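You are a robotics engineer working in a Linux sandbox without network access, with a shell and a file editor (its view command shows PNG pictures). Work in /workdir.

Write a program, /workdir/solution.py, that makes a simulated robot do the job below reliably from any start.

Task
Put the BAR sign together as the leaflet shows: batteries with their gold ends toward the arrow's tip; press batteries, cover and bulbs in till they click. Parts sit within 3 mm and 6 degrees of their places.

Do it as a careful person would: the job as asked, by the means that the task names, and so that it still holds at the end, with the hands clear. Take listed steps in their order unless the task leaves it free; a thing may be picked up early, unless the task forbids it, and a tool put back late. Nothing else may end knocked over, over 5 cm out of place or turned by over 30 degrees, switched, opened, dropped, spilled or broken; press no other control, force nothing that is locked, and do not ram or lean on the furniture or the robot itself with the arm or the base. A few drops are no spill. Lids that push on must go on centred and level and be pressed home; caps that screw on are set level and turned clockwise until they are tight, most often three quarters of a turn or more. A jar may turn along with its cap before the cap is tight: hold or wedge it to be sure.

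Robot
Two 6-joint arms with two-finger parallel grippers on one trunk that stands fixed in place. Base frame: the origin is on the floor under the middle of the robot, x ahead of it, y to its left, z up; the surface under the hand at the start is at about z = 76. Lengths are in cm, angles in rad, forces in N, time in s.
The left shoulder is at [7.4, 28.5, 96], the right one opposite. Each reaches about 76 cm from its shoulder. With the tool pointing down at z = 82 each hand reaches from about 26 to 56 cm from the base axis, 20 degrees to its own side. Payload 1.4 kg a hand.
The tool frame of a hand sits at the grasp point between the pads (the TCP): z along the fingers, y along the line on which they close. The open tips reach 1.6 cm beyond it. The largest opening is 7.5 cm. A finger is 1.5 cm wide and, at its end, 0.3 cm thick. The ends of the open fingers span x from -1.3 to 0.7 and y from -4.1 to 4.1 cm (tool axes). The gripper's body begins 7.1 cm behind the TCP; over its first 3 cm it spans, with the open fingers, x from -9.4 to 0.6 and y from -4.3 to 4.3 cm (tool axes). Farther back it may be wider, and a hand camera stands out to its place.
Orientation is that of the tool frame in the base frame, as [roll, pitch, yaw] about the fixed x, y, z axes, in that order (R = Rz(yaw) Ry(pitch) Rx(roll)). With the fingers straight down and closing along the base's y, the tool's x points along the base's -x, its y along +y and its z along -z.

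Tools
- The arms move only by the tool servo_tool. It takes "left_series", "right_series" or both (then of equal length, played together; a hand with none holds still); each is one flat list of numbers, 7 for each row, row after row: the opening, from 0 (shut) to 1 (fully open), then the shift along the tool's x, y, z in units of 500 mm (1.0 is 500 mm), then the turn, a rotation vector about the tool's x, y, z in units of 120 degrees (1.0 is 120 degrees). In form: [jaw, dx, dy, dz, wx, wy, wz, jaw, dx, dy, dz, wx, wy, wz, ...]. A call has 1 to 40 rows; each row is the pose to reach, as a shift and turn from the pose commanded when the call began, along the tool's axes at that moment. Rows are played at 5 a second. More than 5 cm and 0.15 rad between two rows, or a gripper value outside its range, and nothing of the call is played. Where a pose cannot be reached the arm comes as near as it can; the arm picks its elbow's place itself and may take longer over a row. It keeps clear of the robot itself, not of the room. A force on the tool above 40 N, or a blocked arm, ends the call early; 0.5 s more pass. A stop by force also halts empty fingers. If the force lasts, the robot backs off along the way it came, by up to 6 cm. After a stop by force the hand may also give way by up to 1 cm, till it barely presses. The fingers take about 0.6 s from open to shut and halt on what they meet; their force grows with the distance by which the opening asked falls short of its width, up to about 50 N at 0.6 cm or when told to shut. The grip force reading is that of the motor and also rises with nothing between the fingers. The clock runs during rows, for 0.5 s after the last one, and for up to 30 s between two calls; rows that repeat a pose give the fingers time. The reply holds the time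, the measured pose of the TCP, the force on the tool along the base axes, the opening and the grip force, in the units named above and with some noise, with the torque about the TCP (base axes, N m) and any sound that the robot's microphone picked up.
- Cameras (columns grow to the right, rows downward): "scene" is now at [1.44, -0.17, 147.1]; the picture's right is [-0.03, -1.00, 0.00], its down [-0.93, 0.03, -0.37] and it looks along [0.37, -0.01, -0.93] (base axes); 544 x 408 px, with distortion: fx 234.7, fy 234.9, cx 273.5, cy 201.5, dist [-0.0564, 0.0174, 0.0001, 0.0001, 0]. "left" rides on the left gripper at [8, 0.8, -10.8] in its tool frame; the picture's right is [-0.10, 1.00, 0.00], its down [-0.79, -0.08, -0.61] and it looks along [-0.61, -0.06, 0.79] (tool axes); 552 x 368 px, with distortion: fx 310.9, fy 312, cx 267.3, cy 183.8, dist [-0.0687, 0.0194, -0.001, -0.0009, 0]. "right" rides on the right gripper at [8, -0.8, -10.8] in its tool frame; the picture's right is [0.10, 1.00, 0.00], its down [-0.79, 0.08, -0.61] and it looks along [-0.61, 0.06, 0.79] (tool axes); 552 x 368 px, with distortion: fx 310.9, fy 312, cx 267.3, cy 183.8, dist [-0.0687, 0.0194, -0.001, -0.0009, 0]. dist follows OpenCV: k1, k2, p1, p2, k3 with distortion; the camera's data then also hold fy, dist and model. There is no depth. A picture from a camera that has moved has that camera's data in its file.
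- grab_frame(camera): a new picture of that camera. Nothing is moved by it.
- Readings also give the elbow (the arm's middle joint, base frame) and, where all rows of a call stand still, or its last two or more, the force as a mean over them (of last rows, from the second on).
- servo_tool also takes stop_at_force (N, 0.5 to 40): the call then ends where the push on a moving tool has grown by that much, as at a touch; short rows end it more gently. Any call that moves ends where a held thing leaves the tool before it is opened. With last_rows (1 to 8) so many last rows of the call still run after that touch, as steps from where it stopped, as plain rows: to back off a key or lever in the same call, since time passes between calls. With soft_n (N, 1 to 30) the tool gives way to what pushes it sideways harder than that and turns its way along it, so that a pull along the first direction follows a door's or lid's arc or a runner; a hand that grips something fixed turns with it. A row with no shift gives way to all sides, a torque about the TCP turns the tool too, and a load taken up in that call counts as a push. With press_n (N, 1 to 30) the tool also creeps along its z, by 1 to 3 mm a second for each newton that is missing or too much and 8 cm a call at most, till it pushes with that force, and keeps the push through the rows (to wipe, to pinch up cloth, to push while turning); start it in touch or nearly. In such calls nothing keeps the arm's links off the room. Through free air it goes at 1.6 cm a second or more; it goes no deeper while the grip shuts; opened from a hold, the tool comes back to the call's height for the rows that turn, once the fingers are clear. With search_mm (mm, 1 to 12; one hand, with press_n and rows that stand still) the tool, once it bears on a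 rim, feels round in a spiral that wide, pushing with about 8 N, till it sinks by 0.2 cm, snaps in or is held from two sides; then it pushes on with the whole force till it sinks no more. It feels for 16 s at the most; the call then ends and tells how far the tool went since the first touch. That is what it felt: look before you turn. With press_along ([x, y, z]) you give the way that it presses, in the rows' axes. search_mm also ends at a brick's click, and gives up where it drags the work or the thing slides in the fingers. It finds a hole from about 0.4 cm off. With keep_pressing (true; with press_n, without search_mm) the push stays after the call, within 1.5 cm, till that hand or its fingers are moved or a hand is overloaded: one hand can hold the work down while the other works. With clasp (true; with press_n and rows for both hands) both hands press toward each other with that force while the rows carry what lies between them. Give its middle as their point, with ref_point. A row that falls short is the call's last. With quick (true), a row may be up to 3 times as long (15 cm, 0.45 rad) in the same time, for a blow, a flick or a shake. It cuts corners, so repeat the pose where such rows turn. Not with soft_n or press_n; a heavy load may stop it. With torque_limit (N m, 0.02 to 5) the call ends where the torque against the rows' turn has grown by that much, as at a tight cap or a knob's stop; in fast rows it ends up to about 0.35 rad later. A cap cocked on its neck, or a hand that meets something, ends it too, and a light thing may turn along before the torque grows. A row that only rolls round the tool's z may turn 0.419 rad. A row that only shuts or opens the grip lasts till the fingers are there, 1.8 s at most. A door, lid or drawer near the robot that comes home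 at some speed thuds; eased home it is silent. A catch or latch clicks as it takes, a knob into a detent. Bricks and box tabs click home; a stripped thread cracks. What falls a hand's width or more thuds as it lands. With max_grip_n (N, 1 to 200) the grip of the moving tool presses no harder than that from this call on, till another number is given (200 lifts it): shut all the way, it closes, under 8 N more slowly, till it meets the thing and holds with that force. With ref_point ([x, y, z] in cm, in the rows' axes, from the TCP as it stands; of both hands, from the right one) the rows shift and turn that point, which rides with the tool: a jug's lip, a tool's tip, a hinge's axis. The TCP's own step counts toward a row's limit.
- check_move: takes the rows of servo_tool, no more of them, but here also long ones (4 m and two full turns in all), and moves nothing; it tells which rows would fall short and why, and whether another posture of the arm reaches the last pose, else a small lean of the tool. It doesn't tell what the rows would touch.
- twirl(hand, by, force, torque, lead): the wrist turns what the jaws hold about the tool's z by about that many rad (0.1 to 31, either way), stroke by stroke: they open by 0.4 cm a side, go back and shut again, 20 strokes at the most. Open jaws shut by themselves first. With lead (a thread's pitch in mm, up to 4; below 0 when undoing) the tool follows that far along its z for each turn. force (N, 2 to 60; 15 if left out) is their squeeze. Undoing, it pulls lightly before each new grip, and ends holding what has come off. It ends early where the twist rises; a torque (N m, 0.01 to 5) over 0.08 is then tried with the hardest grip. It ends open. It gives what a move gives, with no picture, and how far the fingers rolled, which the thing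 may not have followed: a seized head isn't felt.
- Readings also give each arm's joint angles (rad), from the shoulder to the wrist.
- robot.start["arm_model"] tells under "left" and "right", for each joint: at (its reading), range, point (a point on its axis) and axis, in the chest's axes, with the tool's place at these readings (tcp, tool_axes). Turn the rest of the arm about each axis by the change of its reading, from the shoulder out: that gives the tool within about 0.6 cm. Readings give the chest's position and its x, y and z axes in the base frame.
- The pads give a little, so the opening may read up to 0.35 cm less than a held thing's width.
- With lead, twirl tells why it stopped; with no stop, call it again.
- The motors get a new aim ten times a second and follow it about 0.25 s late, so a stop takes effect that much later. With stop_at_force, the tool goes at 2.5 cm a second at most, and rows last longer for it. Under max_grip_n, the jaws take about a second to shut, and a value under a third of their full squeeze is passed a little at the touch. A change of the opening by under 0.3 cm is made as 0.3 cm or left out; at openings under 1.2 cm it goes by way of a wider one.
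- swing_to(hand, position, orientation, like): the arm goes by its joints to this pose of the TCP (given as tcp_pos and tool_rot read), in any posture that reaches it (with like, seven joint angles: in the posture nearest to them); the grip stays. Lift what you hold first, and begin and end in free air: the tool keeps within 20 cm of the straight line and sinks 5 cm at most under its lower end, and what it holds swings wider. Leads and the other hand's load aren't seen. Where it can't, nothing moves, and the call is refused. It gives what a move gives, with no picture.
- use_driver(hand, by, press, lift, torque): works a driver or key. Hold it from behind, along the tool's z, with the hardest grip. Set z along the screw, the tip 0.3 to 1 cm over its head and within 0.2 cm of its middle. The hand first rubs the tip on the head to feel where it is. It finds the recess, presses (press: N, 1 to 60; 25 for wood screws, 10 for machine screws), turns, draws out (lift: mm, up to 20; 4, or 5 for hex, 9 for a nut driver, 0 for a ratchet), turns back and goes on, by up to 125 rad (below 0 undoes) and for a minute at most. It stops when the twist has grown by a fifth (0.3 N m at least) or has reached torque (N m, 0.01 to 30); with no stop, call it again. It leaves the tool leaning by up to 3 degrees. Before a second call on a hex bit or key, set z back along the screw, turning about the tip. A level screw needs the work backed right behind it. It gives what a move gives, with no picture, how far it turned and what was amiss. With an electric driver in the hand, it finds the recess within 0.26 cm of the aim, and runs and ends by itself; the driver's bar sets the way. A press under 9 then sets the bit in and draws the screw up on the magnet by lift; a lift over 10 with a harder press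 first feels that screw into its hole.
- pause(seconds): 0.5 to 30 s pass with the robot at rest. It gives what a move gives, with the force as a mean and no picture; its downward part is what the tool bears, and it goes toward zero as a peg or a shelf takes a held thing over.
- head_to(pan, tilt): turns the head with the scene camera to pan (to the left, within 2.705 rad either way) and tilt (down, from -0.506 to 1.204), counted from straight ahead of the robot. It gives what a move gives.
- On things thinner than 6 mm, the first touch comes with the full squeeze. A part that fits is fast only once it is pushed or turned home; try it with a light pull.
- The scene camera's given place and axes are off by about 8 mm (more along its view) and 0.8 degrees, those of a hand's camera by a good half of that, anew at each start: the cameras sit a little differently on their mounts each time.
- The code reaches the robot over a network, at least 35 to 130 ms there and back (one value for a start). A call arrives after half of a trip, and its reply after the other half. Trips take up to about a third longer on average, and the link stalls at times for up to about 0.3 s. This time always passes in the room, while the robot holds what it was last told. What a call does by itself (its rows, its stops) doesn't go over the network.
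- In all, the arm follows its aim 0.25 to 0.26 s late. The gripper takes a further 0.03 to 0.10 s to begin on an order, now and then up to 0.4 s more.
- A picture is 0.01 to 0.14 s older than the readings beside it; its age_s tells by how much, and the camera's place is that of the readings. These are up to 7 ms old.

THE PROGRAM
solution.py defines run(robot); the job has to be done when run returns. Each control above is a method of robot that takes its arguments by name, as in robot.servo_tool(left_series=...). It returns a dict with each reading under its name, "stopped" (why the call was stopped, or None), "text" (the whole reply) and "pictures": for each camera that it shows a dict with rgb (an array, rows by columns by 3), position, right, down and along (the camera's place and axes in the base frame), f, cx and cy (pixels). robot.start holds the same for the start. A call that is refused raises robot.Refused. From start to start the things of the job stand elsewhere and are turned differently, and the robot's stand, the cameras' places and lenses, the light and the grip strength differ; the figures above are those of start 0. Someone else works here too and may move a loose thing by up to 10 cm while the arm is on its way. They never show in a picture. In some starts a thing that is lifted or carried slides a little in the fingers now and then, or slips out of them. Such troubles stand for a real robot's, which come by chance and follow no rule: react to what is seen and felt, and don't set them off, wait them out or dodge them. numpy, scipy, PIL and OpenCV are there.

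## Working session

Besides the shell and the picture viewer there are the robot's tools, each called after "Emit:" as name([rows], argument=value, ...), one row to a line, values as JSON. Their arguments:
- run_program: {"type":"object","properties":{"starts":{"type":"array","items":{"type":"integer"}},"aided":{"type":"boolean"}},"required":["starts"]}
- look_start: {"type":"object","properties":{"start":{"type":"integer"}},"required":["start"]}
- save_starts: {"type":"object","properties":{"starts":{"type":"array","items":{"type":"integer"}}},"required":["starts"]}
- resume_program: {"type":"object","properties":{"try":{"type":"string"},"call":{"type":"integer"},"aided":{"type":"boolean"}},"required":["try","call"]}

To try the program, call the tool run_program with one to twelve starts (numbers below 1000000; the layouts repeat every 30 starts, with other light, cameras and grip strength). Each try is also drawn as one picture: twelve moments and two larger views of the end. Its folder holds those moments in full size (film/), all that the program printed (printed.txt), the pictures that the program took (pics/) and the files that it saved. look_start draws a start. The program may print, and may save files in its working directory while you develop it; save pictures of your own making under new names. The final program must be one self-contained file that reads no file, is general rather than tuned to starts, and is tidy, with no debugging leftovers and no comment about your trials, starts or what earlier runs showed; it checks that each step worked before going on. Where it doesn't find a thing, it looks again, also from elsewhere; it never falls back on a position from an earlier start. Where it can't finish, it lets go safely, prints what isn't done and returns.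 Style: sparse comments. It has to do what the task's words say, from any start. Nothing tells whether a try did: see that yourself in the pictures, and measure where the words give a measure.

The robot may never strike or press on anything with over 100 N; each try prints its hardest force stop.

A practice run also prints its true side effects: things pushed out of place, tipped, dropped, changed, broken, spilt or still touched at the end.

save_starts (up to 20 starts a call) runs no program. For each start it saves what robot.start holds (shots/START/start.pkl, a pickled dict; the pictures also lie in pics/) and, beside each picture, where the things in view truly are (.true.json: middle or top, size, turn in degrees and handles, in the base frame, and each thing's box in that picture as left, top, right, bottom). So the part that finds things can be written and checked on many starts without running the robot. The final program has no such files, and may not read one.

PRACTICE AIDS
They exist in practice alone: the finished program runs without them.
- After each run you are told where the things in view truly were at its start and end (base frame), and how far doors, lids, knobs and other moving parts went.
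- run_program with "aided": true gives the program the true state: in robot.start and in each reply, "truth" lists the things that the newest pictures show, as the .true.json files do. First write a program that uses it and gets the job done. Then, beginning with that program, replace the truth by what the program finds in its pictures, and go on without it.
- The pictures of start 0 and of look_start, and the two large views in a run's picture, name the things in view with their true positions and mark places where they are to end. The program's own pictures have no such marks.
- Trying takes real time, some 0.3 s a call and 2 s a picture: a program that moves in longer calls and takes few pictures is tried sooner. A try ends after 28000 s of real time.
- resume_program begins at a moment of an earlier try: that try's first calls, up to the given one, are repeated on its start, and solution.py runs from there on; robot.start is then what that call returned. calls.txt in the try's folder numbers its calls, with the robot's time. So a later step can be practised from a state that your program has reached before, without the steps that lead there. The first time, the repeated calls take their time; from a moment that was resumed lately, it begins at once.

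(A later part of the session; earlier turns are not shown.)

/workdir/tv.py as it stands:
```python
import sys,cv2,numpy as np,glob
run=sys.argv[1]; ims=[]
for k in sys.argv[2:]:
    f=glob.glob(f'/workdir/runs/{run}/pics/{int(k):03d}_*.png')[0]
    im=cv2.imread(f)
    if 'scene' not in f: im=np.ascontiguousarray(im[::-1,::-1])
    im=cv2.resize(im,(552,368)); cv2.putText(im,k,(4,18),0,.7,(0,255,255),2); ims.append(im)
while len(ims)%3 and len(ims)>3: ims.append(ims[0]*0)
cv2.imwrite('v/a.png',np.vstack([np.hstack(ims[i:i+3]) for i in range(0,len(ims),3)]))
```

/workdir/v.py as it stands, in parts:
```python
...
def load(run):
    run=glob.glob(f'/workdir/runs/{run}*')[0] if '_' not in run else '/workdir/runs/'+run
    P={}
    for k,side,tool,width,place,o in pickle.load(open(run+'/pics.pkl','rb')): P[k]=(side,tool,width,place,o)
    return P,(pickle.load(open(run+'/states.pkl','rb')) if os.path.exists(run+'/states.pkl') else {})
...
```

Emit:
run_program(starts=[120,121,122,123,124,125,126,127,128,129])

```text
start 120: the program ran to its end; ended at 870 s after 480 calls; force stops 0; side effects: none; picture: runs/059_start120/film.png
truly, at the start (base frame, cm): cream letter tile middle [55.3, -35.4, 78.2], turned -96.0 degrees; yellow letter tile middle [55.9, -28.0, 78.2], turned 111.0 degrees; teal letter tile middle [62.1, -19.5, 78.2], turned -81.0 degrees; yellow globe bulb middle [43.9, -21.5, 79.9], turned -90.0 degrees; yellow globe bulb middle [49.7, -21.5, 79.9], turned -90.0 degrees; white globe bulb middle [43.9, -33.5, 79.9], turned -90.0 degrees; white globe bulb middle [49.7, -33.5, 79.9], turned -90.0 degrees; yellow globe bulb middle [49.7, -27.5, 79.9], turned -90.0 degrees; yellow globe bulb middle [49.7, -39.5, 79.9],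 turned -90.0 degrees; white globe bulb middle [43.9, -39.5, 79.9], turned -90.0 degrees; yellow globe bulb middle [43.9, -27.5, 79.9], turned -90.0 degrees; battery middle [34.9, 18.8, 76.7], turned 135.0 degrees; battery middle [38.9, 25.5, 77.4], turned -179.0 degrees; battery cover middle [66.0, -41.2, 78.2], turned 9.0 degrees; blunt pencil middle [42.5, -65.1, 76.4], turned -91.0 degrees; blunt pencil middle [44.7, -65.1, 76.4], turned -90.0 degrees
truly, at the end (base frame, cm): cream letter tile middle [55.9, 20.9, 80.0], turned -90.0 degrees; yellow letter tile middle [55.9, 15.5, 80.0], turned -90.0 degrees; teal letter tile middle [55.8, 10.1, 80.0], turned -90.0 degrees; yellow globe bulb middle [61.8, 5.5, 81.2], turned -29.0 degrees; yellow globe bulb middle [55.8, 0.1, 81.2], turned -75.0 degrees; white globe bulb middle [60.9, 15.1, 81.2], turned -44.0 degrees; white globe bulb middle [50.9, 15.1, 81.2], turned -45.0 degrees; yellow globe bulb middle [49.8, 5.5, 81.2], turned -44.0 degrees; yellow globe bulb middle [50.9, 23.6, 81.2], turned 0.0 degrees; white globe bulb middle [55.8, 4.9, 81.2], turned 1.0 degrees; yellow globe bulb middle [60.9, 23.6, 81.2], turned 1.0 degrees; battery cover middle [55.9, 28.4, 80.1], turned 90.0 degrees; teal t-shirt middle [29.1, 68.9, 79.1], its own corners (two of the hem, then the upper outer ends) [[25.9, 67.8, 76.9], [28.5, 67.1, 76.1], [34.9, 60.3, 76.1], [26.4, 78.9, 76.2]], the middle of its top edge [33.5, 70.6, 76.2], 21% lying open; blunt pencil middle [42.5, -65.1, 76.4], turned -91.0 degrees; blunt pencil middle [44.7, -65.1, 76.4], turned -90.0 degrees; folded booklet middle [51.0, 58.0, 76.1], turned 5.0 degrees
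truly, parts that move: coin tube rack slides from 0 (shut) to 40 (open) mm: -0 at the start, -0 to -0 on the way, -0 at the end; coin sorter crank turns from 0 (shut) to 360 (open) degrees: -0 at the start, -0 to -0 on the way, -0 at the end
The sign is assembled.

start 121: the program ran to its end; ended at 1048 s after 557 calls; force stops 0; side effects: none; picture: runs/059_start121/film.png
truly, at the start (base frame, cm): cream letter tile middle [64.0, -18.9, 78.2], turned -102.0 degrees; yellow letter tile middle [72.0, -14.2, 78.2], turned 94.0 degrees; teal letter tile middle [63.6, -32.8, 78.2], turned 106.0 degrees; yellow globe bulb middle [48.9, -16.5, 79.9], turned -90.0 degrees; yellow globe bulb middle [54.7, -16.5, 79.9], turned -90.0 degrees; white globe bulb middle [48.9, -28.5, 79.9], turned -90.0 degrees; white globe bulb middle [54.7, -28.5, 79.9], turned -90.0 degrees; yellow globe bulb middle [54.7, -22.5, 79.9], turned -90.0 degrees; yellow globe bulb middle [54.7, -34.5, 79.9], turned -90.0 degrees; white globe bulb middle [48.9, -34.5, 79.9], turned -90.0 degrees; yellow globe bulb middle [48.9, -22.5, 79.9], turned -90.0 degrees; battery middle [42.7, 15.1, 76.7], turned -28.0 degrees; battery middle [45.5, 30.6, 77.9], turned 145.0 degrees; battery cover middle [76.8, -33.9, 77.9], turned 85.0 degrees; blunt pencil middle [47.5, -60.1, 76.4], turned -91.0 degrees; blunt pencil middle [49.7, -60.1, 76.4], turned -90.0 degrees
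truly, at the end (base frame, cm): cream letter tile middle [60.9, 25.8, 80.0], turned -90.0 degrees; yellow letter tile middle [60.9, 20.4, 80.0], turned -90.0 degrees; teal letter tile middle [60.9, 15.1, 80.0], turned -90.0 degrees; yellow globe bulb middle [67.0, 10.5, 81.2], turned -44.0 degrees; yellow globe bulb middle [61.0, 5.1, 81.2], turned -60.0 degrees; white globe bulb middle [66.0, 20.1, 81.2], turned 0.0 degrees; white globe bulb middle [56.0, 20.0, 81.2], turned -16.0 degrees; yellow globe bulb middle [55.0, 10.4, 81.2], turned -60.0 degrees; yellow globe bulb middle [55.9, 28.5, 81.2], turned -1.0 degrees; white globe bulb middle [61.0, 9.9, 81.2], turned -44.0 degrees; yellow globe bulb middle [65.9, 28.6, 81.2], turned -14.0 degrees; battery cover middle [60.9, 33.4, 80.1], turned -90.0 degrees; teal t-shirt middle [34.1, 73.9, 79.1], its own corners (two of the hem, then the upper outer ends) [[30.9, 72.8, 76.9], [33.5, 72.1, 76.1], [39.9, 65.3, 76.1], [31.4, 83.9, 76.2]], the middle of its top edge [38.5, 75.6, 76.2], 21% lying open; blunt pencil middle [47.5, -60.1, 76.4], turned -91.0 degrees; blunt pencil middle [49.7, -60.1, 76.4], turned -90.0 degrees; top right desk drawer middle [35.5, -52.0, 59.5], slid to 0.0 (shut 0.0, open 29.7)
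truly, parts that move: coin tube rack slides from 0 (shut) to 40 (open) mm: -0 at the start, -0 to -0 on the way, -0 at the end; coin sorter crank turns from 0 (shut) to 360 (open) degrees: -0 at the start, -0 to -0 on the way, -0 at the end; top right desk drawer slides from 0 (shut) to 297 (open) mm: 0 at the start, 0 to 0 on the way, 0 at the end
The sign is assembled.

start 122: the program ran to its end; ended at 882 s after 480 calls; force stops 0; side effects: none; picture: runs/059_start122/film.png
truly, at the start (base frame, cm): cream letter tile middle [56.7, -32.0, 78.2], turned -90.0 degrees; yellow letter tile middle [62.4, -23.8, 78.2], turned 58.0 degrees; teal letter tile middle [57.9, -41.6, 78.2], turned -141.0 degrees; yellow globe bulb middle [43.9, -21.5, 79.9], turned -90.0 degrees; yellow globe bulb middle [49.7, -21.5, 79.9], turned -90.0 degrees; white globe bulb middle [43.9, -33.5, 79.9], turned -90.0 degrees; white globe bulb middle [49.7, -33.5, 79.9], turned -90.0 degrees; yellow globe bulb middle [49.7, -27.5, 79.9], turned -90.0 degrees; yellow globe bulb middle [49.7, -39.5, 79.9], turned -90.0 degrees; white globe bulb middle [43.9, -39.5, 79.9], turned -90.0 degrees; yellow globe bulb middle [43.9, -27.5, 79.9], turned -90.0 degrees; battery middle [43.7, 17.0, 77.9], turned -90.0 degrees; battery middle [35.5, 22.1, 76.7], turned 91.0 degrees; battery cover middle [69.8, -40.9, 78.2], turned -80.0 degrees; blunt pencil middle [42.5, -65.1, 76.4], turned -91.0 degrees; blunt pencil middle [44.7, -65.1, 76.4], turned -90.0 degrees
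truly, at the end (base frame, cm): cream letter tile middle [55.9, 20.9, 80.0], turned -90.0 degrees; yellow letter tile middle [55.9, 15.5, 80.0], turned -90.0 degrees; teal letter tile middle [55.9, 10.1, 80.0], turned -90.0 degrees; yellow globe bulb middle [61.9, 5.5, 81.2], turned -44.0 degrees; yellow globe bulb middle [55.9, 0.1, 81.2], turned -59.0 degrees; white globe bulb middle [61.0, 15.1, 81.2], turned -14.0 degrees; white globe bulb middle [51.0, 15.1, 81.2], turned -27.0 degrees; yellow globe bulb middle [49.9, 5.5, 81.2], turned -44.0 degrees; yellow globe bulb middle [51.0, 23.6, 81.2], turned 1.0 degrees; white globe bulb middle [55.9, 4.9, 81.2], turned 1.0 degrees; yellow globe bulb middle [61.0, 23.6, 81.2], turned 1.0 degrees; battery cover middle [56.0, 28.4, 80.1], turned 90.0 degrees; teal t-shirt middle [29.1, 68.9, 79.1], its own corners (two of the hem, then the upper outer ends) [[25.9, 67.8, 76.9], [28.5, 67.1, 76.1], [34.9, 60.3, 76.1], [26.4, 78.9, 76.2]], the middle of its top edge [33.5, 70.6, 76.2], 21% lying open; blunt pencil middle [42.5, -65.1, 76.4], turned -91.0 degrees; blunt pencil middle [44.7, -65.1, 76.4], turned -90.0 degrees; folded booklet middle [51.0, 58.0, 76.1], turned 5.0 degrees
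truly, parts that move: coin tube rack slides from 0 (shut) to 40 (open) mm: -0 at the start, -0 to -0 on the way, -0 at the end; coin sorter crank turns from 0 (shut) to 360 (open) degrees: -0 at the start, -0 to -0 on the way, -0 at the end
The sign is assembled.

start 123: the program ran to its end; ended at 1018 s after 544 calls; force stops 0; side effects: none; picture: runs/059_start123/film.png
truly, at the start (base frame, cm): cream letter tile middle [63.5, -23.7, 78.2], turned 165.0 degrees; yellow letter tile middle [70.8, -23.8, 78.2], turned 82.0 degrees; teal letter tile middle [71.1, -30.6, 78.2], turned 9.0 degrees; yellow globe bulb middle [48.9, -16.5, 79.9], turned -90.0 degrees; yellow globe bulb middle [54.7, -16.5, 79.9], turned -90.0 degrees; white globe bulb middle [48.9, -28.5, 79.9], turned -90.0 degrees; white globe bulb middle [54.7, -28.5, 79.9], turned -90.0 degrees; yellow globe bulb middle [54.7, -22.5, 79.9], turned -90.0 degrees; yellow globe bulb middle [54.7, -34.5, 79.9], turned -90.0 degrees; white globe bulb middle [48.9, -34.5, 79.9], turned -90.0 degrees; yellow globe bulb middle [48.9, -22.5, 79.9], turned -90.0 degrees; battery middle [42.3, 19.4, 76.7], turned 114.0 degrees; battery middle [40.1, 32.9, 76.7], turned -144.0 degrees; battery cover middle [70.3, -39.4, 78.2], turned 102.0 degrees; blunt pencil middle [47.5, -60.1, 76.4], turned -91.0 degrees; blunt pencil middle [49.7, -60.1, 76.4], turned -90.0 degrees
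truly, at the end (base frame, cm): cream letter tile middle [60.9, 25.9, 80.0], turned -90.0 degrees; yellow letter tile middle [60.9, 20.6, 80.0], turned -90.0 degrees; teal letter tile middle [61.0, 15.2, 80.0], turned -90.0 degrees; yellow globe bulb middle [67.0, 10.5, 81.2], turned -60.0 degrees; yellow globe bulb middle [61.0, 5.1, 81.2], turned -76.0 degrees; white globe bulb middle [66.0, 20.1, 81.2], turned -15.0 degrees; white globe bulb middle [56.0, 20.1, 81.2], turned -41.0 degrees; yellow globe bulb middle [55.0, 10.5, 81.2], turned -75.0 degrees; yellow globe bulb middle [56.0, 28.6, 81.2], turned -15.0 degrees; white globe bulb middle [61.0, 9.9, 81.2], turned -15.0 degrees; yellow globe bulb middle [66.0, 28.6, 81.2], turned -13.0 degrees; battery cover middle [61.0, 33.4, 80.1], turned 90.0 degrees; teal t-shirt middle [34.1, 73.9, 79.1], its own corners (two of the hem, then the upper outer ends) [[30.9, 72.8, 76.9], [33.5, 72.1, 76.1], [39.9, 65.3, 76.1], [31.4, 83.9, 76.2]], the middle of its top edge [38.5, 75.6, 76.2], 21% lying open; blunt pencil middle [47.5, -60.1, 76.4], turned -91.0 degrees; blunt pencil middle [49.7, -60.1, 76.4], turned -90.0 degrees; top right desk drawer middle [35.5, -52.0, 59.5], slid to 0.0 (shut 0.0, open 29.7)
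truly, parts that move: coin tube rack slides from 0 (shut) to 40 (open) mm: -0 at the start, -0 to -0 on the way, -0 at the end; coin sorter crank turns from 0 (shut) to 360 (open) degrees: -0 at the start, -0 to -0 on the way, -0 at the end; top right desk drawer slides from 0 (shut) to 297 (open) mm: 0 at the start, 0 to 0 on the way, 0 at the end
Trying again: a pose is out of reach.
Trying again: the battery is not where it was.
The sign is assembled.

start 124: the program ran to its end; ended at 975 s after 531 calls; force stops 0; side effects: none; picture: runs/059_start124/film.png
truly, at the start (base frame, cm): cream letter tile middle [57.1, -20.1, 78.2], turned -66.0 degrees; yellow letter tile middle [58.2, -30.6, 78.2], turned 88.0 degrees; teal letter tile middle [57.5, -43.5, 78.2], turned 173.0 degrees; yellow globe bulb middle [43.9, -21.5, 79.9], turned -90.0 degrees; yellow globe bulb middle [49.7, -21.5, 79.9], turned -90.0 degrees; white globe bulb middle [43.9, -33.5, 79.9], turned -90.0 degrees; white globe bulb middle [49.7, -33.5, 79.9], turned -90.0 degrees; yellow globe bulb middle [49.7, -27.5, 79.9], turned -90.0 degrees; yellow globe bulb middle [49.7, -39.5, 79.9], turned -90.0 degrees; white globe bulb middle [43.9, -39.5, 79.9], turned -90.0 degrees; yellow globe bulb middle [43.9, -27.5, 79.9], turned -90.0 degrees; battery middle [42.2, 10.6, 77.9], turned -99.0 degrees; battery middle [40.7, 29.3, 77.9], turned -168.0 degrees; battery cover middle [71.0, -39.7, 78.2], turned 59.0 degrees; blunt pencil middle [42.5, -65.1, 76.4], turned -91.0 degrees; blunt pencil middle [44.7, -65.1, 76.4], turned -90.0 degrees
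truly, at the end (base frame, cm): cream letter tile middle [55.9, 20.8, 80.0], turned -90.0 degrees; yellow letter tile middle [56.0, 15.4, 80.0], turned -90.0 degrees; teal letter tile middle [56.0, 10.0, 80.0], turned -90.0 degrees; yellow globe bulb middle [62.0, 5.4, 81.2], turned -27.0 degrees; yellow globe bulb middle [56.0, 0.0, 81.2], turned -75.0 degrees; white globe bulb middle [61.0, 15.0, 81.2], turned -30.0 degrees; white globe bulb middle [51.0, 15.0, 81.2], turned 0.0 degrees; yellow globe bulb middle [50.0, 5.4, 81.2], turned -61.0 degrees; yellow globe bulb middle [51.0, 23.5, 81.2], turned 59.0 degrees; white globe bulb middle [56.0, 4.8, 81.2], turned 0.0 degrees; yellow globe bulb middle [61.0, 23.5, 81.2], turned 0.0 degrees; battery cover middle [56.0, 28.3, 80.1], turned -90.0 degrees; teal t-shirt middle [29.1, 68.9, 79.1], its own corners (two of the hem, then the upper outer ends) [[25.9, 67.8, 76.9], [28.5, 67.1, 76.1], [34.9, 60.3, 76.1], [26.4, 78.9, 76.2]], the middle of its top edge [33.5, 70.6, 76.2], 21% lying open; blunt pencil middle [42.5, -65.1, 76.4], turned -91.0 degrees; blunt pencil middle [44.7, -65.1, 76.4], turned -90.0 degrees; folded booklet middle [51.0, 58.0, 76.1], turned 5.0 degrees
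truly, parts that move: coin tube rack slides from 0 (shut) to 40 (open) mm: -0 at the start, -0 to -0 on the way, 0 at the end; coin sorter crank turns from 0 (shut) to 360 (open) degrees: -0 at the start, -0 to -0 on the way, -0 at the end
Trying again: the tile A was missed.
Trying again: a finger met something.
The sign is assembled.

start 125: the program ran to its end; ended at 1055 s after 648 calls; force stops 0; side effects: none; picture: runs/059_start125/film.png
truly, at the start (base frame, cm): cream letter tile middle [71.3, -33.0, 78.2], turned -177.0 degrees; yellow letter tile middle [62.3, -27.9, 78.2], turned 156.0 degrees; teal letter tile middle [61.7, -45.0, 78.2], turned -90.0 degrees; yellow globe bulb middle [48.9, -26.5, 79.9], turned -90.0 degrees; yellow globe bulb middle [54.7, -26.5, 79.9], turned -90.0 degrees; white globe bulb middle [48.9, -38.5, 79.9], turned -90.0 degrees; white globe bulb middle [54.7, -38.5, 79.9], turned -90.0 degrees; yellow globe bulb middle [54.7, -32.5, 79.9], turned -90.0 degrees; yellow globe bulb middle [54.7, -44.5, 79.9], turned -90.0 degrees; white globe bulb middle [48.9, -44.5, 79.9], turned -90.0 degrees; yellow globe bulb middle [48.9, -32.5, 79.9], turned -90.0 degrees; battery middle [48.7, 12.0, 77.9], turned -90.0 degrees; battery middle [43.3, 17.5, 76.7], turned 85.0 degrees; battery cover middle [70.1, -49.5, 78.1], turned -4.0 degrees; blunt pencil middle [47.5, -70.1, 76.4], turned -91.0 degrees; blunt pencil middle [49.7, -70.1, 76.4], turned -90.0 degrees
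truly, at the end (base frame, cm): cream letter tile middle [60.9, 15.9, 80.0], turned -90.0 degrees; yellow letter tile middle [60.9, 10.5, 80.0], turned -90.0 degrees; teal letter tile middle [60.9, 5.1, 80.0], turned -90.0 degrees; yellow globe bulb middle [67.0, 0.5, 81.2], turned -30.0 degrees; yellow globe bulb middle [55.0, 0.5, 81.2], turned -74.0 degrees; white globe bulb middle [66.0, 10.1, 81.2], turned -28.0 degrees; white globe bulb middle [56.0, 10.1, 81.2], turned -14.0 degrees; yellow globe bulb middle [61.0, -4.9, 81.2], turned -167.0 degrees; yellow globe bulb middle [55.9, 18.6, 81.2], turned 14.0 degrees; white globe bulb middle [61.0, -0.1, 81.2], turned -58.0 degrees; yellow globe bulb middle [65.9, 18.6, 81.2], turned -13.0 degrees; battery cover middle [60.9, 23.4, 80.1], turned 90.0 degrees; teal t-shirt middle [34.1, 63.9, 79.1], its own corners (two of the hem, then the upper outer ends) [[30.9, 62.8, 76.9], [33.5, 62.1, 76.1], [39.9, 55.3, 76.1], [31.4, 73.9, 76.2]], the middle of its top edge [38.5, 65.6, 76.2], 21% lying open; folded booklet middle [56.0, 53.0, 76.1], turned 5.0 degrees; blunt pencil middle [47.5, -70.1, 76.4], turned -91.0 degrees; top left desk drawer middle [35.5, 59.6, 59.5], slid to 0.0 (shut 0.0, open 29.7)
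truly, parts that move: coin tube rack slides from 0 (shut) to 40 (open) mm: -0 at the start, -0 to -0 on the way, -0 at the end; top left desk drawer slides from 0 (shut) to 297 (open) mm: 0 at the start, 0 to 0 on the way, 0 at the end
Trying again: the yellow bulb does not go in.
The sign is assembled.

start 126: the program ran to its end; ended at 848 s after 478 calls; force stops 0; side effects: none; picture: runs/059_start126/film.png
truly, at the start (base frame, cm): cream letter tile middle [56.7, -32.0, 78.2], turned -90.0 degrees; yellow letter tile middle [61.1, -23.2, 78.2], turned 35.0 degrees; teal letter tile middle [55.2, -38.9, 78.2], turned -93.0 degrees; yellow globe bulb middle [43.9, -21.5, 79.9], turned -90.0 degrees; yellow globe bulb middle [49.7, -21.5, 79.9], turned -90.0 degrees; white globe bulb middle [43.9, -33.5, 79.9], turned -90.0 degrees; white globe bulb middle [49.7, -33.5, 79.9], turned -90.0 degrees; yellow globe bulb middle [49.7, -27.5, 79.9], turned -90.0 degrees; yellow globe bulb middle [49.7, -39.5, 79.9], turned -90.0 degrees; white globe bulb middle [43.9, -39.5, 79.9], turned -90.0 degrees; yellow globe bulb middle [43.9, -27.5, 79.9], turned -90.0 degrees; battery middle [37.8, 17.2, 76.7], turned 159.0 degrees; battery middle [37.5, 29.9, 76.7], turned 78.0 degrees; battery cover middle [70.4, -42.1, 78.0], turned -22.0 degrees; blunt pencil middle [42.5, -65.1, 76.4], turned -91.0 degrees; green project board middle [55.5, -5.5, 77.5], turned -90.0 degrees
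truly, at the end (base frame, cm): cream letter tile middle [56.0, 20.9, 80.0], turned -90.0 degrees; yellow letter tile middle [56.0, 15.5, 80.0], turned -90.0 degrees; teal letter tile middle [56.0, 10.1, 80.0], turned -90.0 degrees; yellow globe bulb middle [62.0, 5.5, 81.2], turned -30.0 degrees; yellow globe bulb middle [56.0, 0.1, 81.2], turned -60.0 degrees; white globe bulb middle [61.0, 15.1, 81.2], turned -45.0 degrees; white globe bulb middle [51.0, 15.1, 81.2], turned -30.0 degrees; yellow globe bulb middle [50.0, 5.5, 81.2], turned -45.0 degrees; yellow globe bulb middle [51.0, 23.6, 81.2], turned -1.0 degrees; white globe bulb middle [56.0, 4.9, 81.2], turned 1.0 degrees; yellow globe bulb middle [61.0, 23.6, 81.2], turned 1.0 degrees; battery cover middle [56.0, 28.4, 80.1], turned 90.0 degrees; teal t-shirt middle [29.1, 68.9, 79.1], its own corners (two of the hem, then the upper outer ends) [[25.9, 67.8, 76.9], [28.5, 67.1, 76.1], [34.9, 60.3, 76.1], [26.4, 78.9, 76.2]], the middle of its top edge [33.5, 70.6, 76.2], 21% lying open; blunt pencil middle [42.5, -65.1, 76.4], turned -91.0 degrees; blunt pencil middle [44.7, -65.1, 76.4], turned -90.0 degrees; folded booklet middle [51.0, 58.0, 76.1], turned 5.0 degrees
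truly, parts that move: coin tube rack slides from 0 (shut) to 40 (open) mm: -0 at the start, -0 to -0 on the way, -0 at the end; coin sorter crank turns from 0 (shut) to 360 (open) degrees: -0 at the start, -0 to -0 on the way, -0 at the end
The sign is assembled.

start 127: the program ran to its end; ended at 905 s after 512 calls; force stops 0; side effects: none; picture: runs/059_start127/film.png
truly, at the start (base frame, cm): cream letter tile middle [70.7, -33.7, 78.2], turned 162.0 degrees; yellow letter tile middle [66.3, -24.7, 78.2], turned 138.0 degrees; teal letter tile middle [60.8, -36.7, 78.2], turned -34.0 degrees; yellow globe bulb middle [48.9, -26.5, 79.9], turned -90.0 degrees; yellow globe bulb middle [54.7, -26.5, 79.9], turned -90.0 degrees; white globe bulb middle [48.9, -38.5, 79.9], turned -90.0 degrees; white globe bulb middle [54.7, -38.5, 79.9], turned -90.0 degrees; yellow globe bulb middle [54.7, -32.5, 79.9], turned -90.0 degrees; yellow globe bulb middle [54.7, -44.5, 79.9], turned -90.0 degrees; white globe bulb middle [48.9, -44.5, 79.9], turned -90.0 degrees; yellow globe bulb middle [48.9, -32.5, 79.9], turned -90.0 degrees; battery middle [41.4, 9.0, 76.7], turned 140.0 degrees; battery middle [43.3, 19.9, 76.7], turned -58.0 degrees; battery cover middle [71.3, -42.0, 78.2], turned -90.0 degrees; blunt pencil middle [47.5, -70.1, 76.4], turned -91.0 degrees; arrow sign middle [61.0, 9.9, 78.8], turned -90.0 degrees
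truly, at the end (base frame, cm): cream letter tile middle [60.9, 15.8, 80.0], turned -90.0 degrees; yellow letter tile middle [60.9, 10.5, 80.0], turned -90.0 degrees; teal letter tile middle [61.0, 5.1, 80.0], turned -90.0 degrees; yellow globe bulb middle [66.0, 18.6, 81.2], turned 0.0 degrees; yellow globe bulb middle [55.0, 0.5, 81.2], turned -45.0 degrees; white globe bulb middle [66.0, 10.1, 81.2], turned -16.0 degrees; white globe bulb middle [56.0, 10.1, 81.2], turned -46.0 degrees; yellow globe bulb middle [56.0, 18.6, 81.2], turned -15.0 degrees; yellow globe bulb middle [67.0, 0.5, 81.2], turned 15.0 degrees; white globe bulb middle [61.0, -0.1, 81.2], turned -30.0 degrees; yellow globe bulb middle [61.0, -4.9, 81.2], turned -46.0 degrees; battery cover middle [61.0, 23.4, 80.1], turned -90.0 degrees; teal t-shirt middle [34.1, 63.9, 79.1], its own corners (two of the hem, then the upper outer ends) [[30.9, 62.8, 76.9], [33.5, 62.1, 76.1], [39.9, 55.3, 76.1], [31.4, 73.9, 76.2]], the middle of its top edge [38.5, 65.6, 76.2], 21% lying open; blunt pencil middle [47.5, -70.1, 76.4], turned -91.0 degrees; folded booklet middle [56.0, 53.0, 76.1], turned 5.0 degrees; blunt pencil middle [49.7, -70.1, 76.4], turned -90.0 degrees
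truly, parts that move: coin tube rack slides from 0 (shut) to 40 (open) mm: -0 at the start, -0 to -0 on the way, -0 at the end; coin sorter crank turns from 0 (shut) to 360 (open) degrees: -0 at the start, -0 to -0 on the way, -0 at the end
The sign is assembled.

start 128: the program ran to its end; ended at 892 s after 486 calls; force stops 0; side effects: none; picture: runs/059_start128/film.png
truly, at the start (base frame, cm): cream letter tile middle [71.5, -25.9, 78.2], turned 61.0 degrees; yellow letter tile middle [62.3, -30.5, 78.2], turned -82.0 degrees; teal letter tile middle [65.2, -49.8, 78.0], turned 27.0 degrees; yellow globe bulb middle [48.9, -26.5, 79.9], turned -90.0 degrees; yellow globe bulb middle [54.7, -26.5, 79.9], turned -90.0 degrees; white globe bulb middle [48.9, -38.5, 79.9], turned -90.0 degrees; white globe bulb middle [54.7, -38.5, 79.9], turned -90.0 degrees; yellow globe bulb middle [54.7, -32.5, 79.9], turned -90.0 degrees; yellow globe bulb middle [54.7, -44.5, 79.9], turned -90.0 degrees; white globe bulb middle [48.9, -44.5, 79.9], turned -90.0 degrees; yellow globe bulb middle [48.9, -32.5, 79.9], turned -90.0 degrees; battery middle [39.7, 21.7, 76.7], turned 122.0 degrees; battery cover middle [76.4, -44.4, 78.0], turned 85.0 degrees; blunt pencil middle [47.5, -70.1, 76.4], turned -91.0 degrees; arrow sign middle [61.0, 9.9, 78.8], turned -90.0 degrees; blunt pencil middle [49.7, -70.1, 76.4], turned -90.0 degrees
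truly, at the end (base frame, cm): cream letter tile middle [61.1, 16.0, 80.0], turned -89.0 degrees; yellow letter tile middle [61.1, 10.6, 80.0], turned -90.0 degrees; teal letter tile middle [61.2, 5.2, 80.0], turned -90.0 degrees; yellow globe bulb middle [67.2, 0.6, 81.2], turned -15.0 degrees; yellow globe bulb middle [61.3, -4.8, 81.2], turned -74.0 degrees; white globe bulb middle [66.1, 10.2, 81.2], turned 1.0 degrees; white globe bulb middle [56.1, 10.1, 81.2], turned -16.0 degrees; yellow globe bulb middle [55.2, 0.5, 81.2], turned -59.0 degrees; yellow globe bulb middle [56.1, 18.6, 81.2], turned 15.0 degrees; white globe bulb middle [61.2, 0.0, 81.2], turned -14.0 degrees; yellow globe bulb middle [66.1, 18.7, 81.2], turned -14.0 degrees; battery cover middle [61.0, 23.5, 80.1], turned -89.0 degrees; teal t-shirt middle [34.1, 63.9, 79.1], its own corners (two of the hem, then the upper outer ends) [[30.9, 62.8, 76.9], [33.5, 62.1, 76.1], [39.9, 55.3, 76.1], [31.4, 73.9, 76.2]], the middle of its top edge [38.5, 65.6, 76.2], 21% lying open; blunt pencil middle [47.5, -70.1, 76.4], turned -91.0 degrees; blunt pencil middle [49.7, -70.1, 76.4], turned -90.0 degrees; folded booklet middle [56.0, 53.0, 76.1], turned 5.0 degrees
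truly, parts that move: top right desk drawer slides from 0 (shut) to 297 (open) mm: 0 at the start, 0 to 0 on the way, 0 at the end; coin tube rack slides from 0 (shut) to 40 (open) mm: -0 at the start, -0 to -0 on the way, -0 at the end; coin sorter crank turns from 0 (shut) to 360 (open) degrees: -0 at the start, -0 to -0 on the way, -0 at the end
The sign is assembled.

start 129: the program ran to its end; ended at 916 s after 492 calls; force stops 0; side effects: none; picture: runs/059_start129/film.png
truly, at the start (base frame, cm): cream letter tile middle [61.0, -46.9, 78.2], turned -85.0 degrees; yellow letter tile middle [71.0, -31.0, 78.2], turned -90.0 degrees; teal letter tile middle [63.9, -29.9, 78.2], turned -4.0 degrees; yellow globe bulb middle [48.9, -26.5, 79.9], turned -90.0 degrees; yellow globe bulb middle [54.7, -26.5, 79.9], turned -90.0 degrees; white globe bulb middle [48.9, -38.5, 79.9], turned -90.0 degrees; white globe bulb middle [54.7, -38.5, 79.9], turned -90.0 degrees; yellow globe bulb middle [54.7, -32.5, 79.9], turned -90.0 degrees; yellow globe bulb middle [54.7, -44.5, 79.9], turned -90.0 degrees; white globe bulb middle [48.9, -44.5, 79.9], turned -90.0 degrees; yellow globe bulb middle [48.9, -32.5, 79.9], turned -90.0 degrees; battery middle [42.2, 10.7, 76.7], turned 141.0 degrees; battery middle [40.1, 20.9, 76.7], turned 145.0 degrees; battery cover middle [70.2, -40.6, 78.2], turned 36.0 degrees; blunt pencil middle [47.5, -70.1, 76.4], turned -91.0 degrees; arrow sign middle [61.0, 9.9, 78.8], turned -90.0 degrees
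truly, at the end (base frame, cm): cream letter tile middle [61.0, 15.9, 80.0], turned -90.0 degrees; yellow letter tile middle [61.0, 10.5, 80.0], turned -90.0 degrees; teal letter tile middle [61.0, 5.2, 80.0], turned -90.0 degrees; yellow globe bulb middle [67.0, 0.5, 81.2], turned -15.0 degrees; yellow globe bulb middle [61.0, -4.9, 81.2], turned -60.0 degrees; white globe bulb middle [66.0, 10.1, 81.2], turned 0.0 degrees; white globe bulb middle [56.0, 10.1, 81.2], turned -30.0 degrees; yellow globe bulb middle [55.0, 0.5, 81.2], turned -59.0 degrees; yellow globe bulb middle [56.0, 18.6, 81.2], turned 0.0 degrees; white globe bulb middle [61.0, -0.1, 81.2], turned -15.0 degrees; yellow globe bulb middle [66.0, 18.6, 81.2], turned -15.0 degrees; battery cover middle [61.0, 23.4, 80.1], turned 90.0 degrees; teal t-shirt middle [34.1, 63.9, 79.1], its own corners (two of the hem, then the upper outer ends) [[30.9, 62.8, 76.9], [33.5, 62.1, 76.1], [39.9, 55.3, 76.1], [31.4, 73.9, 76.2]], the middle of its top edge [38.5, 65.6, 76.2], 21% lying open; folded booklet middle [56.0, 53.0, 76.1], turned 5.0 degrees; blunt pencil middle [47.5, -70.1, 76.4], turned -91.0 degrees; top left desk drawer middle [35.5, 59.6, 59.5], slid to 0.0 (shut 0.0, open 29.7)
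truly, parts that move: coin tube rack slides from 0 (shut) to 40 (open) mm: -0 at the start, -0 to -0 on the way, -0 at the end; coin sorter crank turns from 0 (shut) to 360 (open) degrees: -0 at the start, -0 to -0 on the way, -0 at the end; top left desk drawer slides from 0 (shut) to 297 (open) mm: 0 at the start, 0 to 0 on the way, 0 at the end
Trying again: the tile A is not where it was.
The sign is assembled.
```

```bash
cd /workdir; cmp solution.py solution_058.py; ls runs/059_start125 runs/059_start125/film; ls runs/059_start125/pics | grep png | sed 's/.png//' | tr '\n' ' '; echo; python3 - <<'E'
import json,glob,numpy as np
for f in sorted(glob.glob('runs/059_start125/pics/*.json')):
    n=int(f.split('/')[-1][:3])
    if n>440:
        d=json.load(open(f)); print(f.split('/')[-1][:-5],d['position'],end=' | ')
E
```

```text
runs/059_start125:
calls.txt
film
film.png
pics
printed.txt
solution.py

runs/059_start125/film:
00_0s.png
01_46s.png
02_86s.png
03_127s.png
04_175s.png
05_253s.png
06_361s.png
07_505s.png
08_695s.png
09_810s.png
10_951s.png
11_1055s.png
000_left 000_right 000_scene 001_left 002_right 007_scene 010_left 012_left 015_left 017_left 020_left 022_left 027_right 029_right 031_right 034_right 036_right 039_right 043_left 045_left 048_left 053_left 055_left 063_left 067_left 072_left 075_left 077_left 080_left 087_left 090_left 094_left 097_left 099_left 102_left 110_left 113_scene 115_right 118_right 120_right 122_right 128_right 131_right 137_right 141_left 145_left 148_left 150_left 153_left 161_left 164_right 167_right 169_right 173_right 175_right 182_right 184_right 189_right 191_right 197_right 201_left 205_left 207_left 210_left 213_left 218_left 222_right 227_right 229_right 236_right 239_left 244_left 246_left 248_left 251_left 256_left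 260_right 264_right 266_right 273_right 276_left 280_left 283_left 285_left 287_left 290_left 295_left 299_right 301_right 305_right 307_right 313_right 317_left 321_left 323_left 325_left 328_left 333_left 335_left 337_left 341_left 348_left 351_right 353_right 358_right 360_right 362_right 364_right 367_right 374_right 376_right 379_right 383_right 385_right 391_right 395_left 399_left 401_left 403_left 406_left 413_left 417_right 421_right 423_right 425_right 427_right 429_right 432_right 437_right 439_right 441_right 443_right 447_right 452_right 454_right 456_right 459_right 464_right 466_right 468_right 470_right 472_right 475_right 480_right 483_right 485_right 487_right 490_right 495_right 497_right 499_right 501_right 503_right 506_right 511_right 513_right 515_right 517_right 521_right 526_right 528_right 530_right 533_right 539_right 545_right 547_scene 549_right 551_right 555_right 557_right 559_right 561_right 563_right 565_right 568_right 576_right 578_right 580_right 584_right 586_right 592_right 595_left 599_left 602_left 604_left 607_left 614_left 617_right 619_right 623_right 625_right 627_right 630_right 638_right 640_right 642_right 646_right 648_right 650_right 653_right 660_right 662_right 664_right 668_right 671_right 677_right 680_left 684_left 686_left 688_left 691_left 698_left 700_scene 
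441_right [54.8, -7.92, 82.47] | 443_right [54.97, -7.97, 82.34] | 447_right [55.05, -7.96, 81.37] | 452_right [54.69, -7.84, 83.75] | 454_right [55.29, -7.49, 83.0] | 456_right [54.71, -7.96, 82.23] | 459_right [55.03, -8.17, 81.29] | 464_right [54.8, -7.86, 83.69] | 466_right [55.57, -7.25, 82.7] | 468_right [55.03, -7.83, 82.55] | 470_right [55.79, -7.31, 82.77] | 472_right [55.62, -7.1, 82.31] | 475_right [55.23, -7.69, 81.12] | 480_right [54.76, -7.83, 83.53] | 483_right [55.45, -7.34, 82.62] | 485_right [54.92, -8.1, 82.4] | 487_right [54.89, -7.69, 82.02] | 490_right [55.08, -7.8, 81.14] | 495_right [54.73, -7.99, 83.62] | 497_right [55.14, -7.4, 82.61] | 499_right [54.86, -8.12, 82.14] | 501_right [55.29, -7.56, 82.5] | 503_right [54.82, -7.92, 82.09] | 506_right [54.94, -7.92, 81.04] | 511_right [54.84, -8.01, 83.66] | 513_right [55.57, -7.21, 82.49] | 515_right [55.06, -7.86, 82.46] | 517_right [55.21, -7.77, 82.16] | 521_right [55.25, -7.6, 81.04] | 526_right [54.58, -7.95, 83.36] | 528_right [55.32, -7.47, 82.58] | 530_right [54.97, -8.04, 82.04] | 533_right [55.15, -7.9, 81.07] | 539_right [40.97, -11.78, 80.36] | 545_right [41.81, -11.93, 82.33] | 547_scene [3.27, 0.01, 148.78] | 549_right [38.04, -28.16, 100.24] | 551_right [38.66, -17.64, 83.87] | 555_right [38.92, -17.05, 83.65] | 557_right [54.04, -4.38, 85.48] | 559_right [53.58, -3.87, 84.31] | 561_right [54.16, -4.02, 84.04] | 563_right [53.89, -4.06, 83.27] | 565_right [54.09, -3.9, 83.3] | 568_right [53.92, -3.91, 82.04] | 576_right [53.8, -3.98, 86.28] | 578_right [37.97, -32.76, 100.4] | 580_right [39.39, -33.17, 94.35] | 584_right [39.27, -33.09, 94.26] | 586_right [25.33, -22.27, 91.0] | 592_right [25.38, -22.25, 93.1] | 595_left [28.82, -6.14, 85.91] | 599_left [28.86, -6.35, 86.34] | 602_left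 [52.5, 19.88, 88.89] | 604_left [52.64, 19.45, 86.86] | 607_left [52.6, 19.21, 85.28] | 614_left [52.2, 19.37, 88.62] | 617_right [42.57, -16.84, 96.99] | 619_right [42.88, -15.51, 87.06] | 623_right [42.59, -15.2, 86.89] | 625_right [48.0, -9.79, 88.9] | 627_right [48.1, -9.51, 86.93] | 630_right [48.06, -9.63, 85.39] | 638_right [47.75, -9.81, 89.49] | 640_right [42.09, -28.31, 99.1] | 642_right [41.63, -27.28, 88.97] | 646_right [41.74, -27.17, 88.98] | 648_right [42.47, -3.9, 90.34] | 650_right [42.63, -4.14, 88.53] | 653_right [42.67, -4.16, 87.05] | 660_right [42.62, -4.33, 90.96] | 662_right [42.49, -41.48, 99.25] | 664_right [43.81, -42.05, 92.58] | 668_right [43.81, -41.87, 92.63] | 671_right [27.63, -11.97, 89.31] | 677_right [27.61, -11.93, 91.52] | 680_left [27.46, 6.39, 90.56] | 684_left [27.39, 6.24, 90.78] | 686_left [44.8, 19.76, 94.18] | 688_left [44.8, 19.65, 92.11] | 691_left [44.78, 19.79, 90.71] | 698_left [44.58, 19.89, 94.65] | 700_scene [3.27, 0.01, 148.78] | 
```

View /workdir/runs/059_start125/film.png

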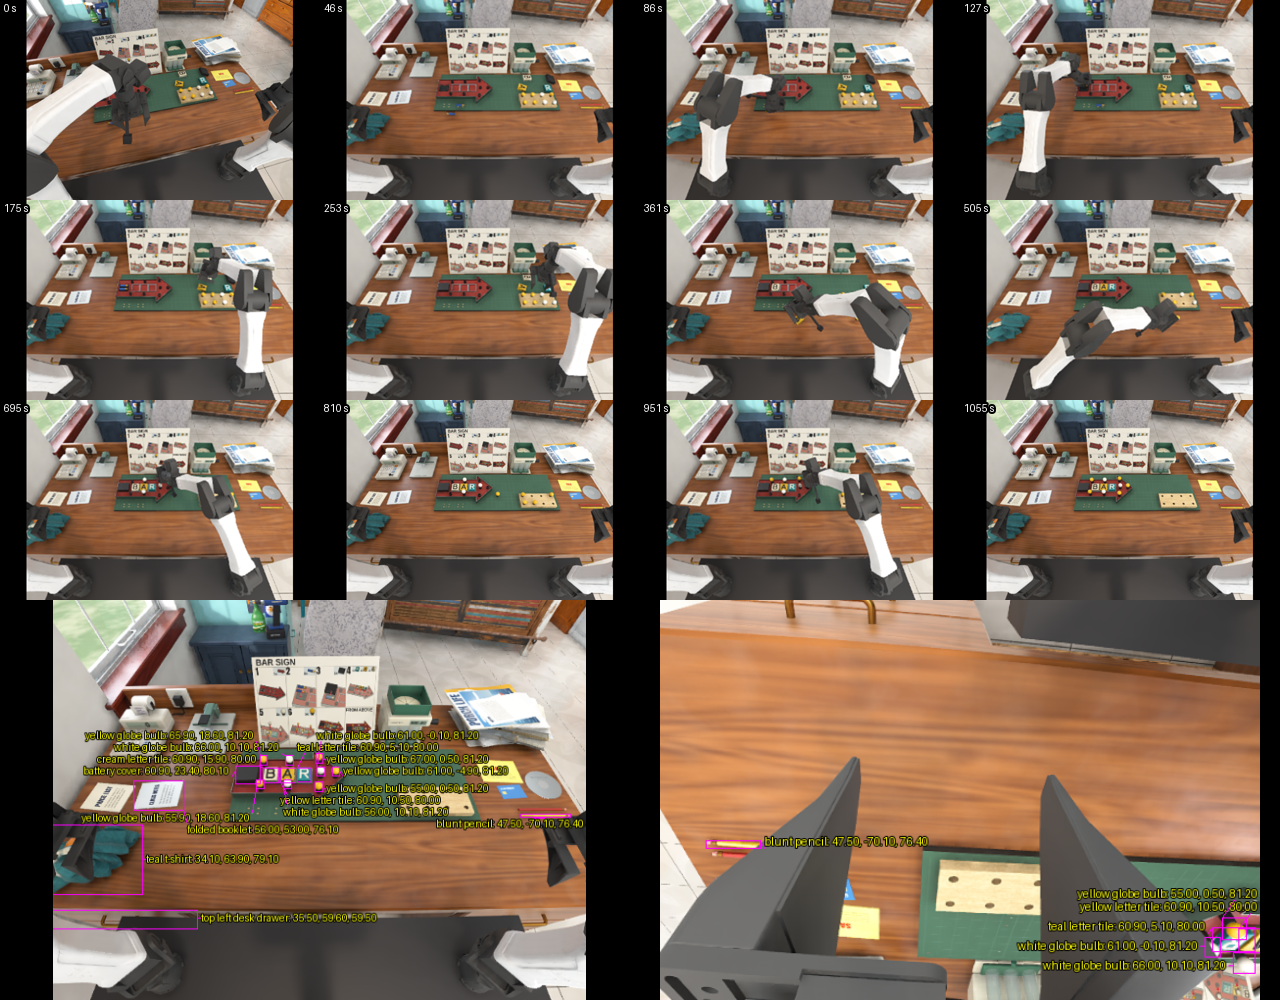

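```bash
cd /workdir && python3 tv.py 059_start125 421 423 427 429 432 447 533 557 568
```

```text
(no output)
```

View /workdir/v/a.png

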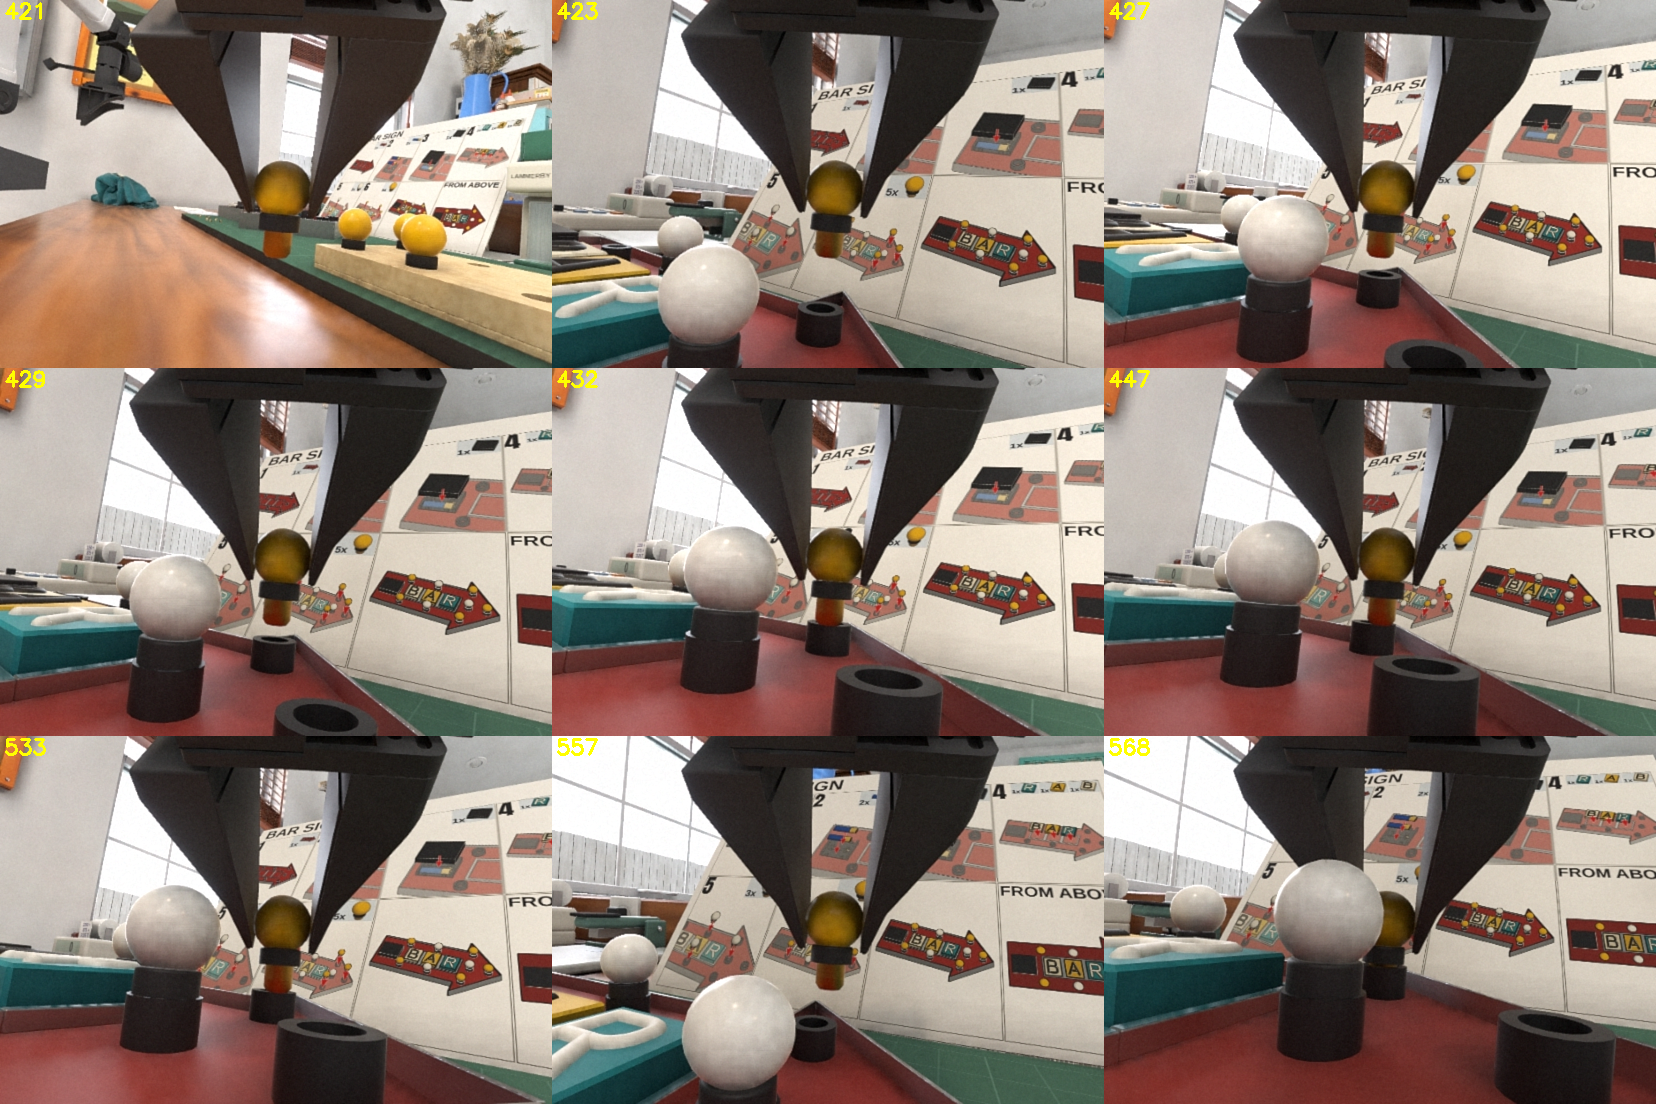

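Emit:
save_starts(starts=[124,125])

```text
shots/124: start.pkl, pics/000_scene.true.json, pics/000_right.true.json, pics/000_left.true.json
shots/125: start.pkl, pics/000_scene.true.json, pics/000_right.true.json, pics/000_left.true.json
```

```bash
cd /workdir && cat > batt.py <<'E'
# python3 batt.py RUN : the holder just before the cover goes on, seen from above (arrow's tip to the right)
import sys,glob,json,os,cv2,numpy as np
ims=[]
for d in sorted(glob.glob(f'/workdir/runs/{sys.argv[1]}_start*')):
    fs=[f for f in sorted(glob.glob(d+'/pics/*.json')) if 'true' not in f]
    J=[json.load(open(f)) for f in fs]
    rights=[i for i,f in enumerate(fs) if 'right' in f and int(os.path.basename(f)[:3])>45]
    i=max(k for k in range(rights[0]) if 'left' in fs[k]); j=J[i]
    im=cv2.imread(fs[i][:-5]+'.png'); p,r,dn,al=(np.array(j[k]) for k in ('position','right','down','along'))
    tcp=p+15.5*(al+0.0*dn); c=p+al*(79.5-p[2])/al[2]
    u,v=np.meshgrid(np.linspace(-8,8,300),np.linspace(-6,6,225))
    Q=np.stack([c[0]-v,c[1]-u,0*u+80.3],-1)-p
    x=Q@r/(Q@al)*j['f']+j['cx']; y=Q@dn/(Q@al)*j['f']+j['cy']
    o=cv2.remap(im,x.astype('f4'),y.astype('f4'),cv2.INTER_CUBIC); o=(255*(o/255.)**.75).astype('u1')
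    cv2.putText(o,d.split('start')[-1],(4,18),0,.6,(0,255,255),2); ims.append(o)
while len(ims)%5: ims.append(ims[0]*0)
cv2.imwrite('/workdir/v/a.png',np.vstack([np.hstack(ims[i:i+5]) for i in range(0,len(ims),5)]))
E
python3 batt.py 059
```

```text
(no output)
```

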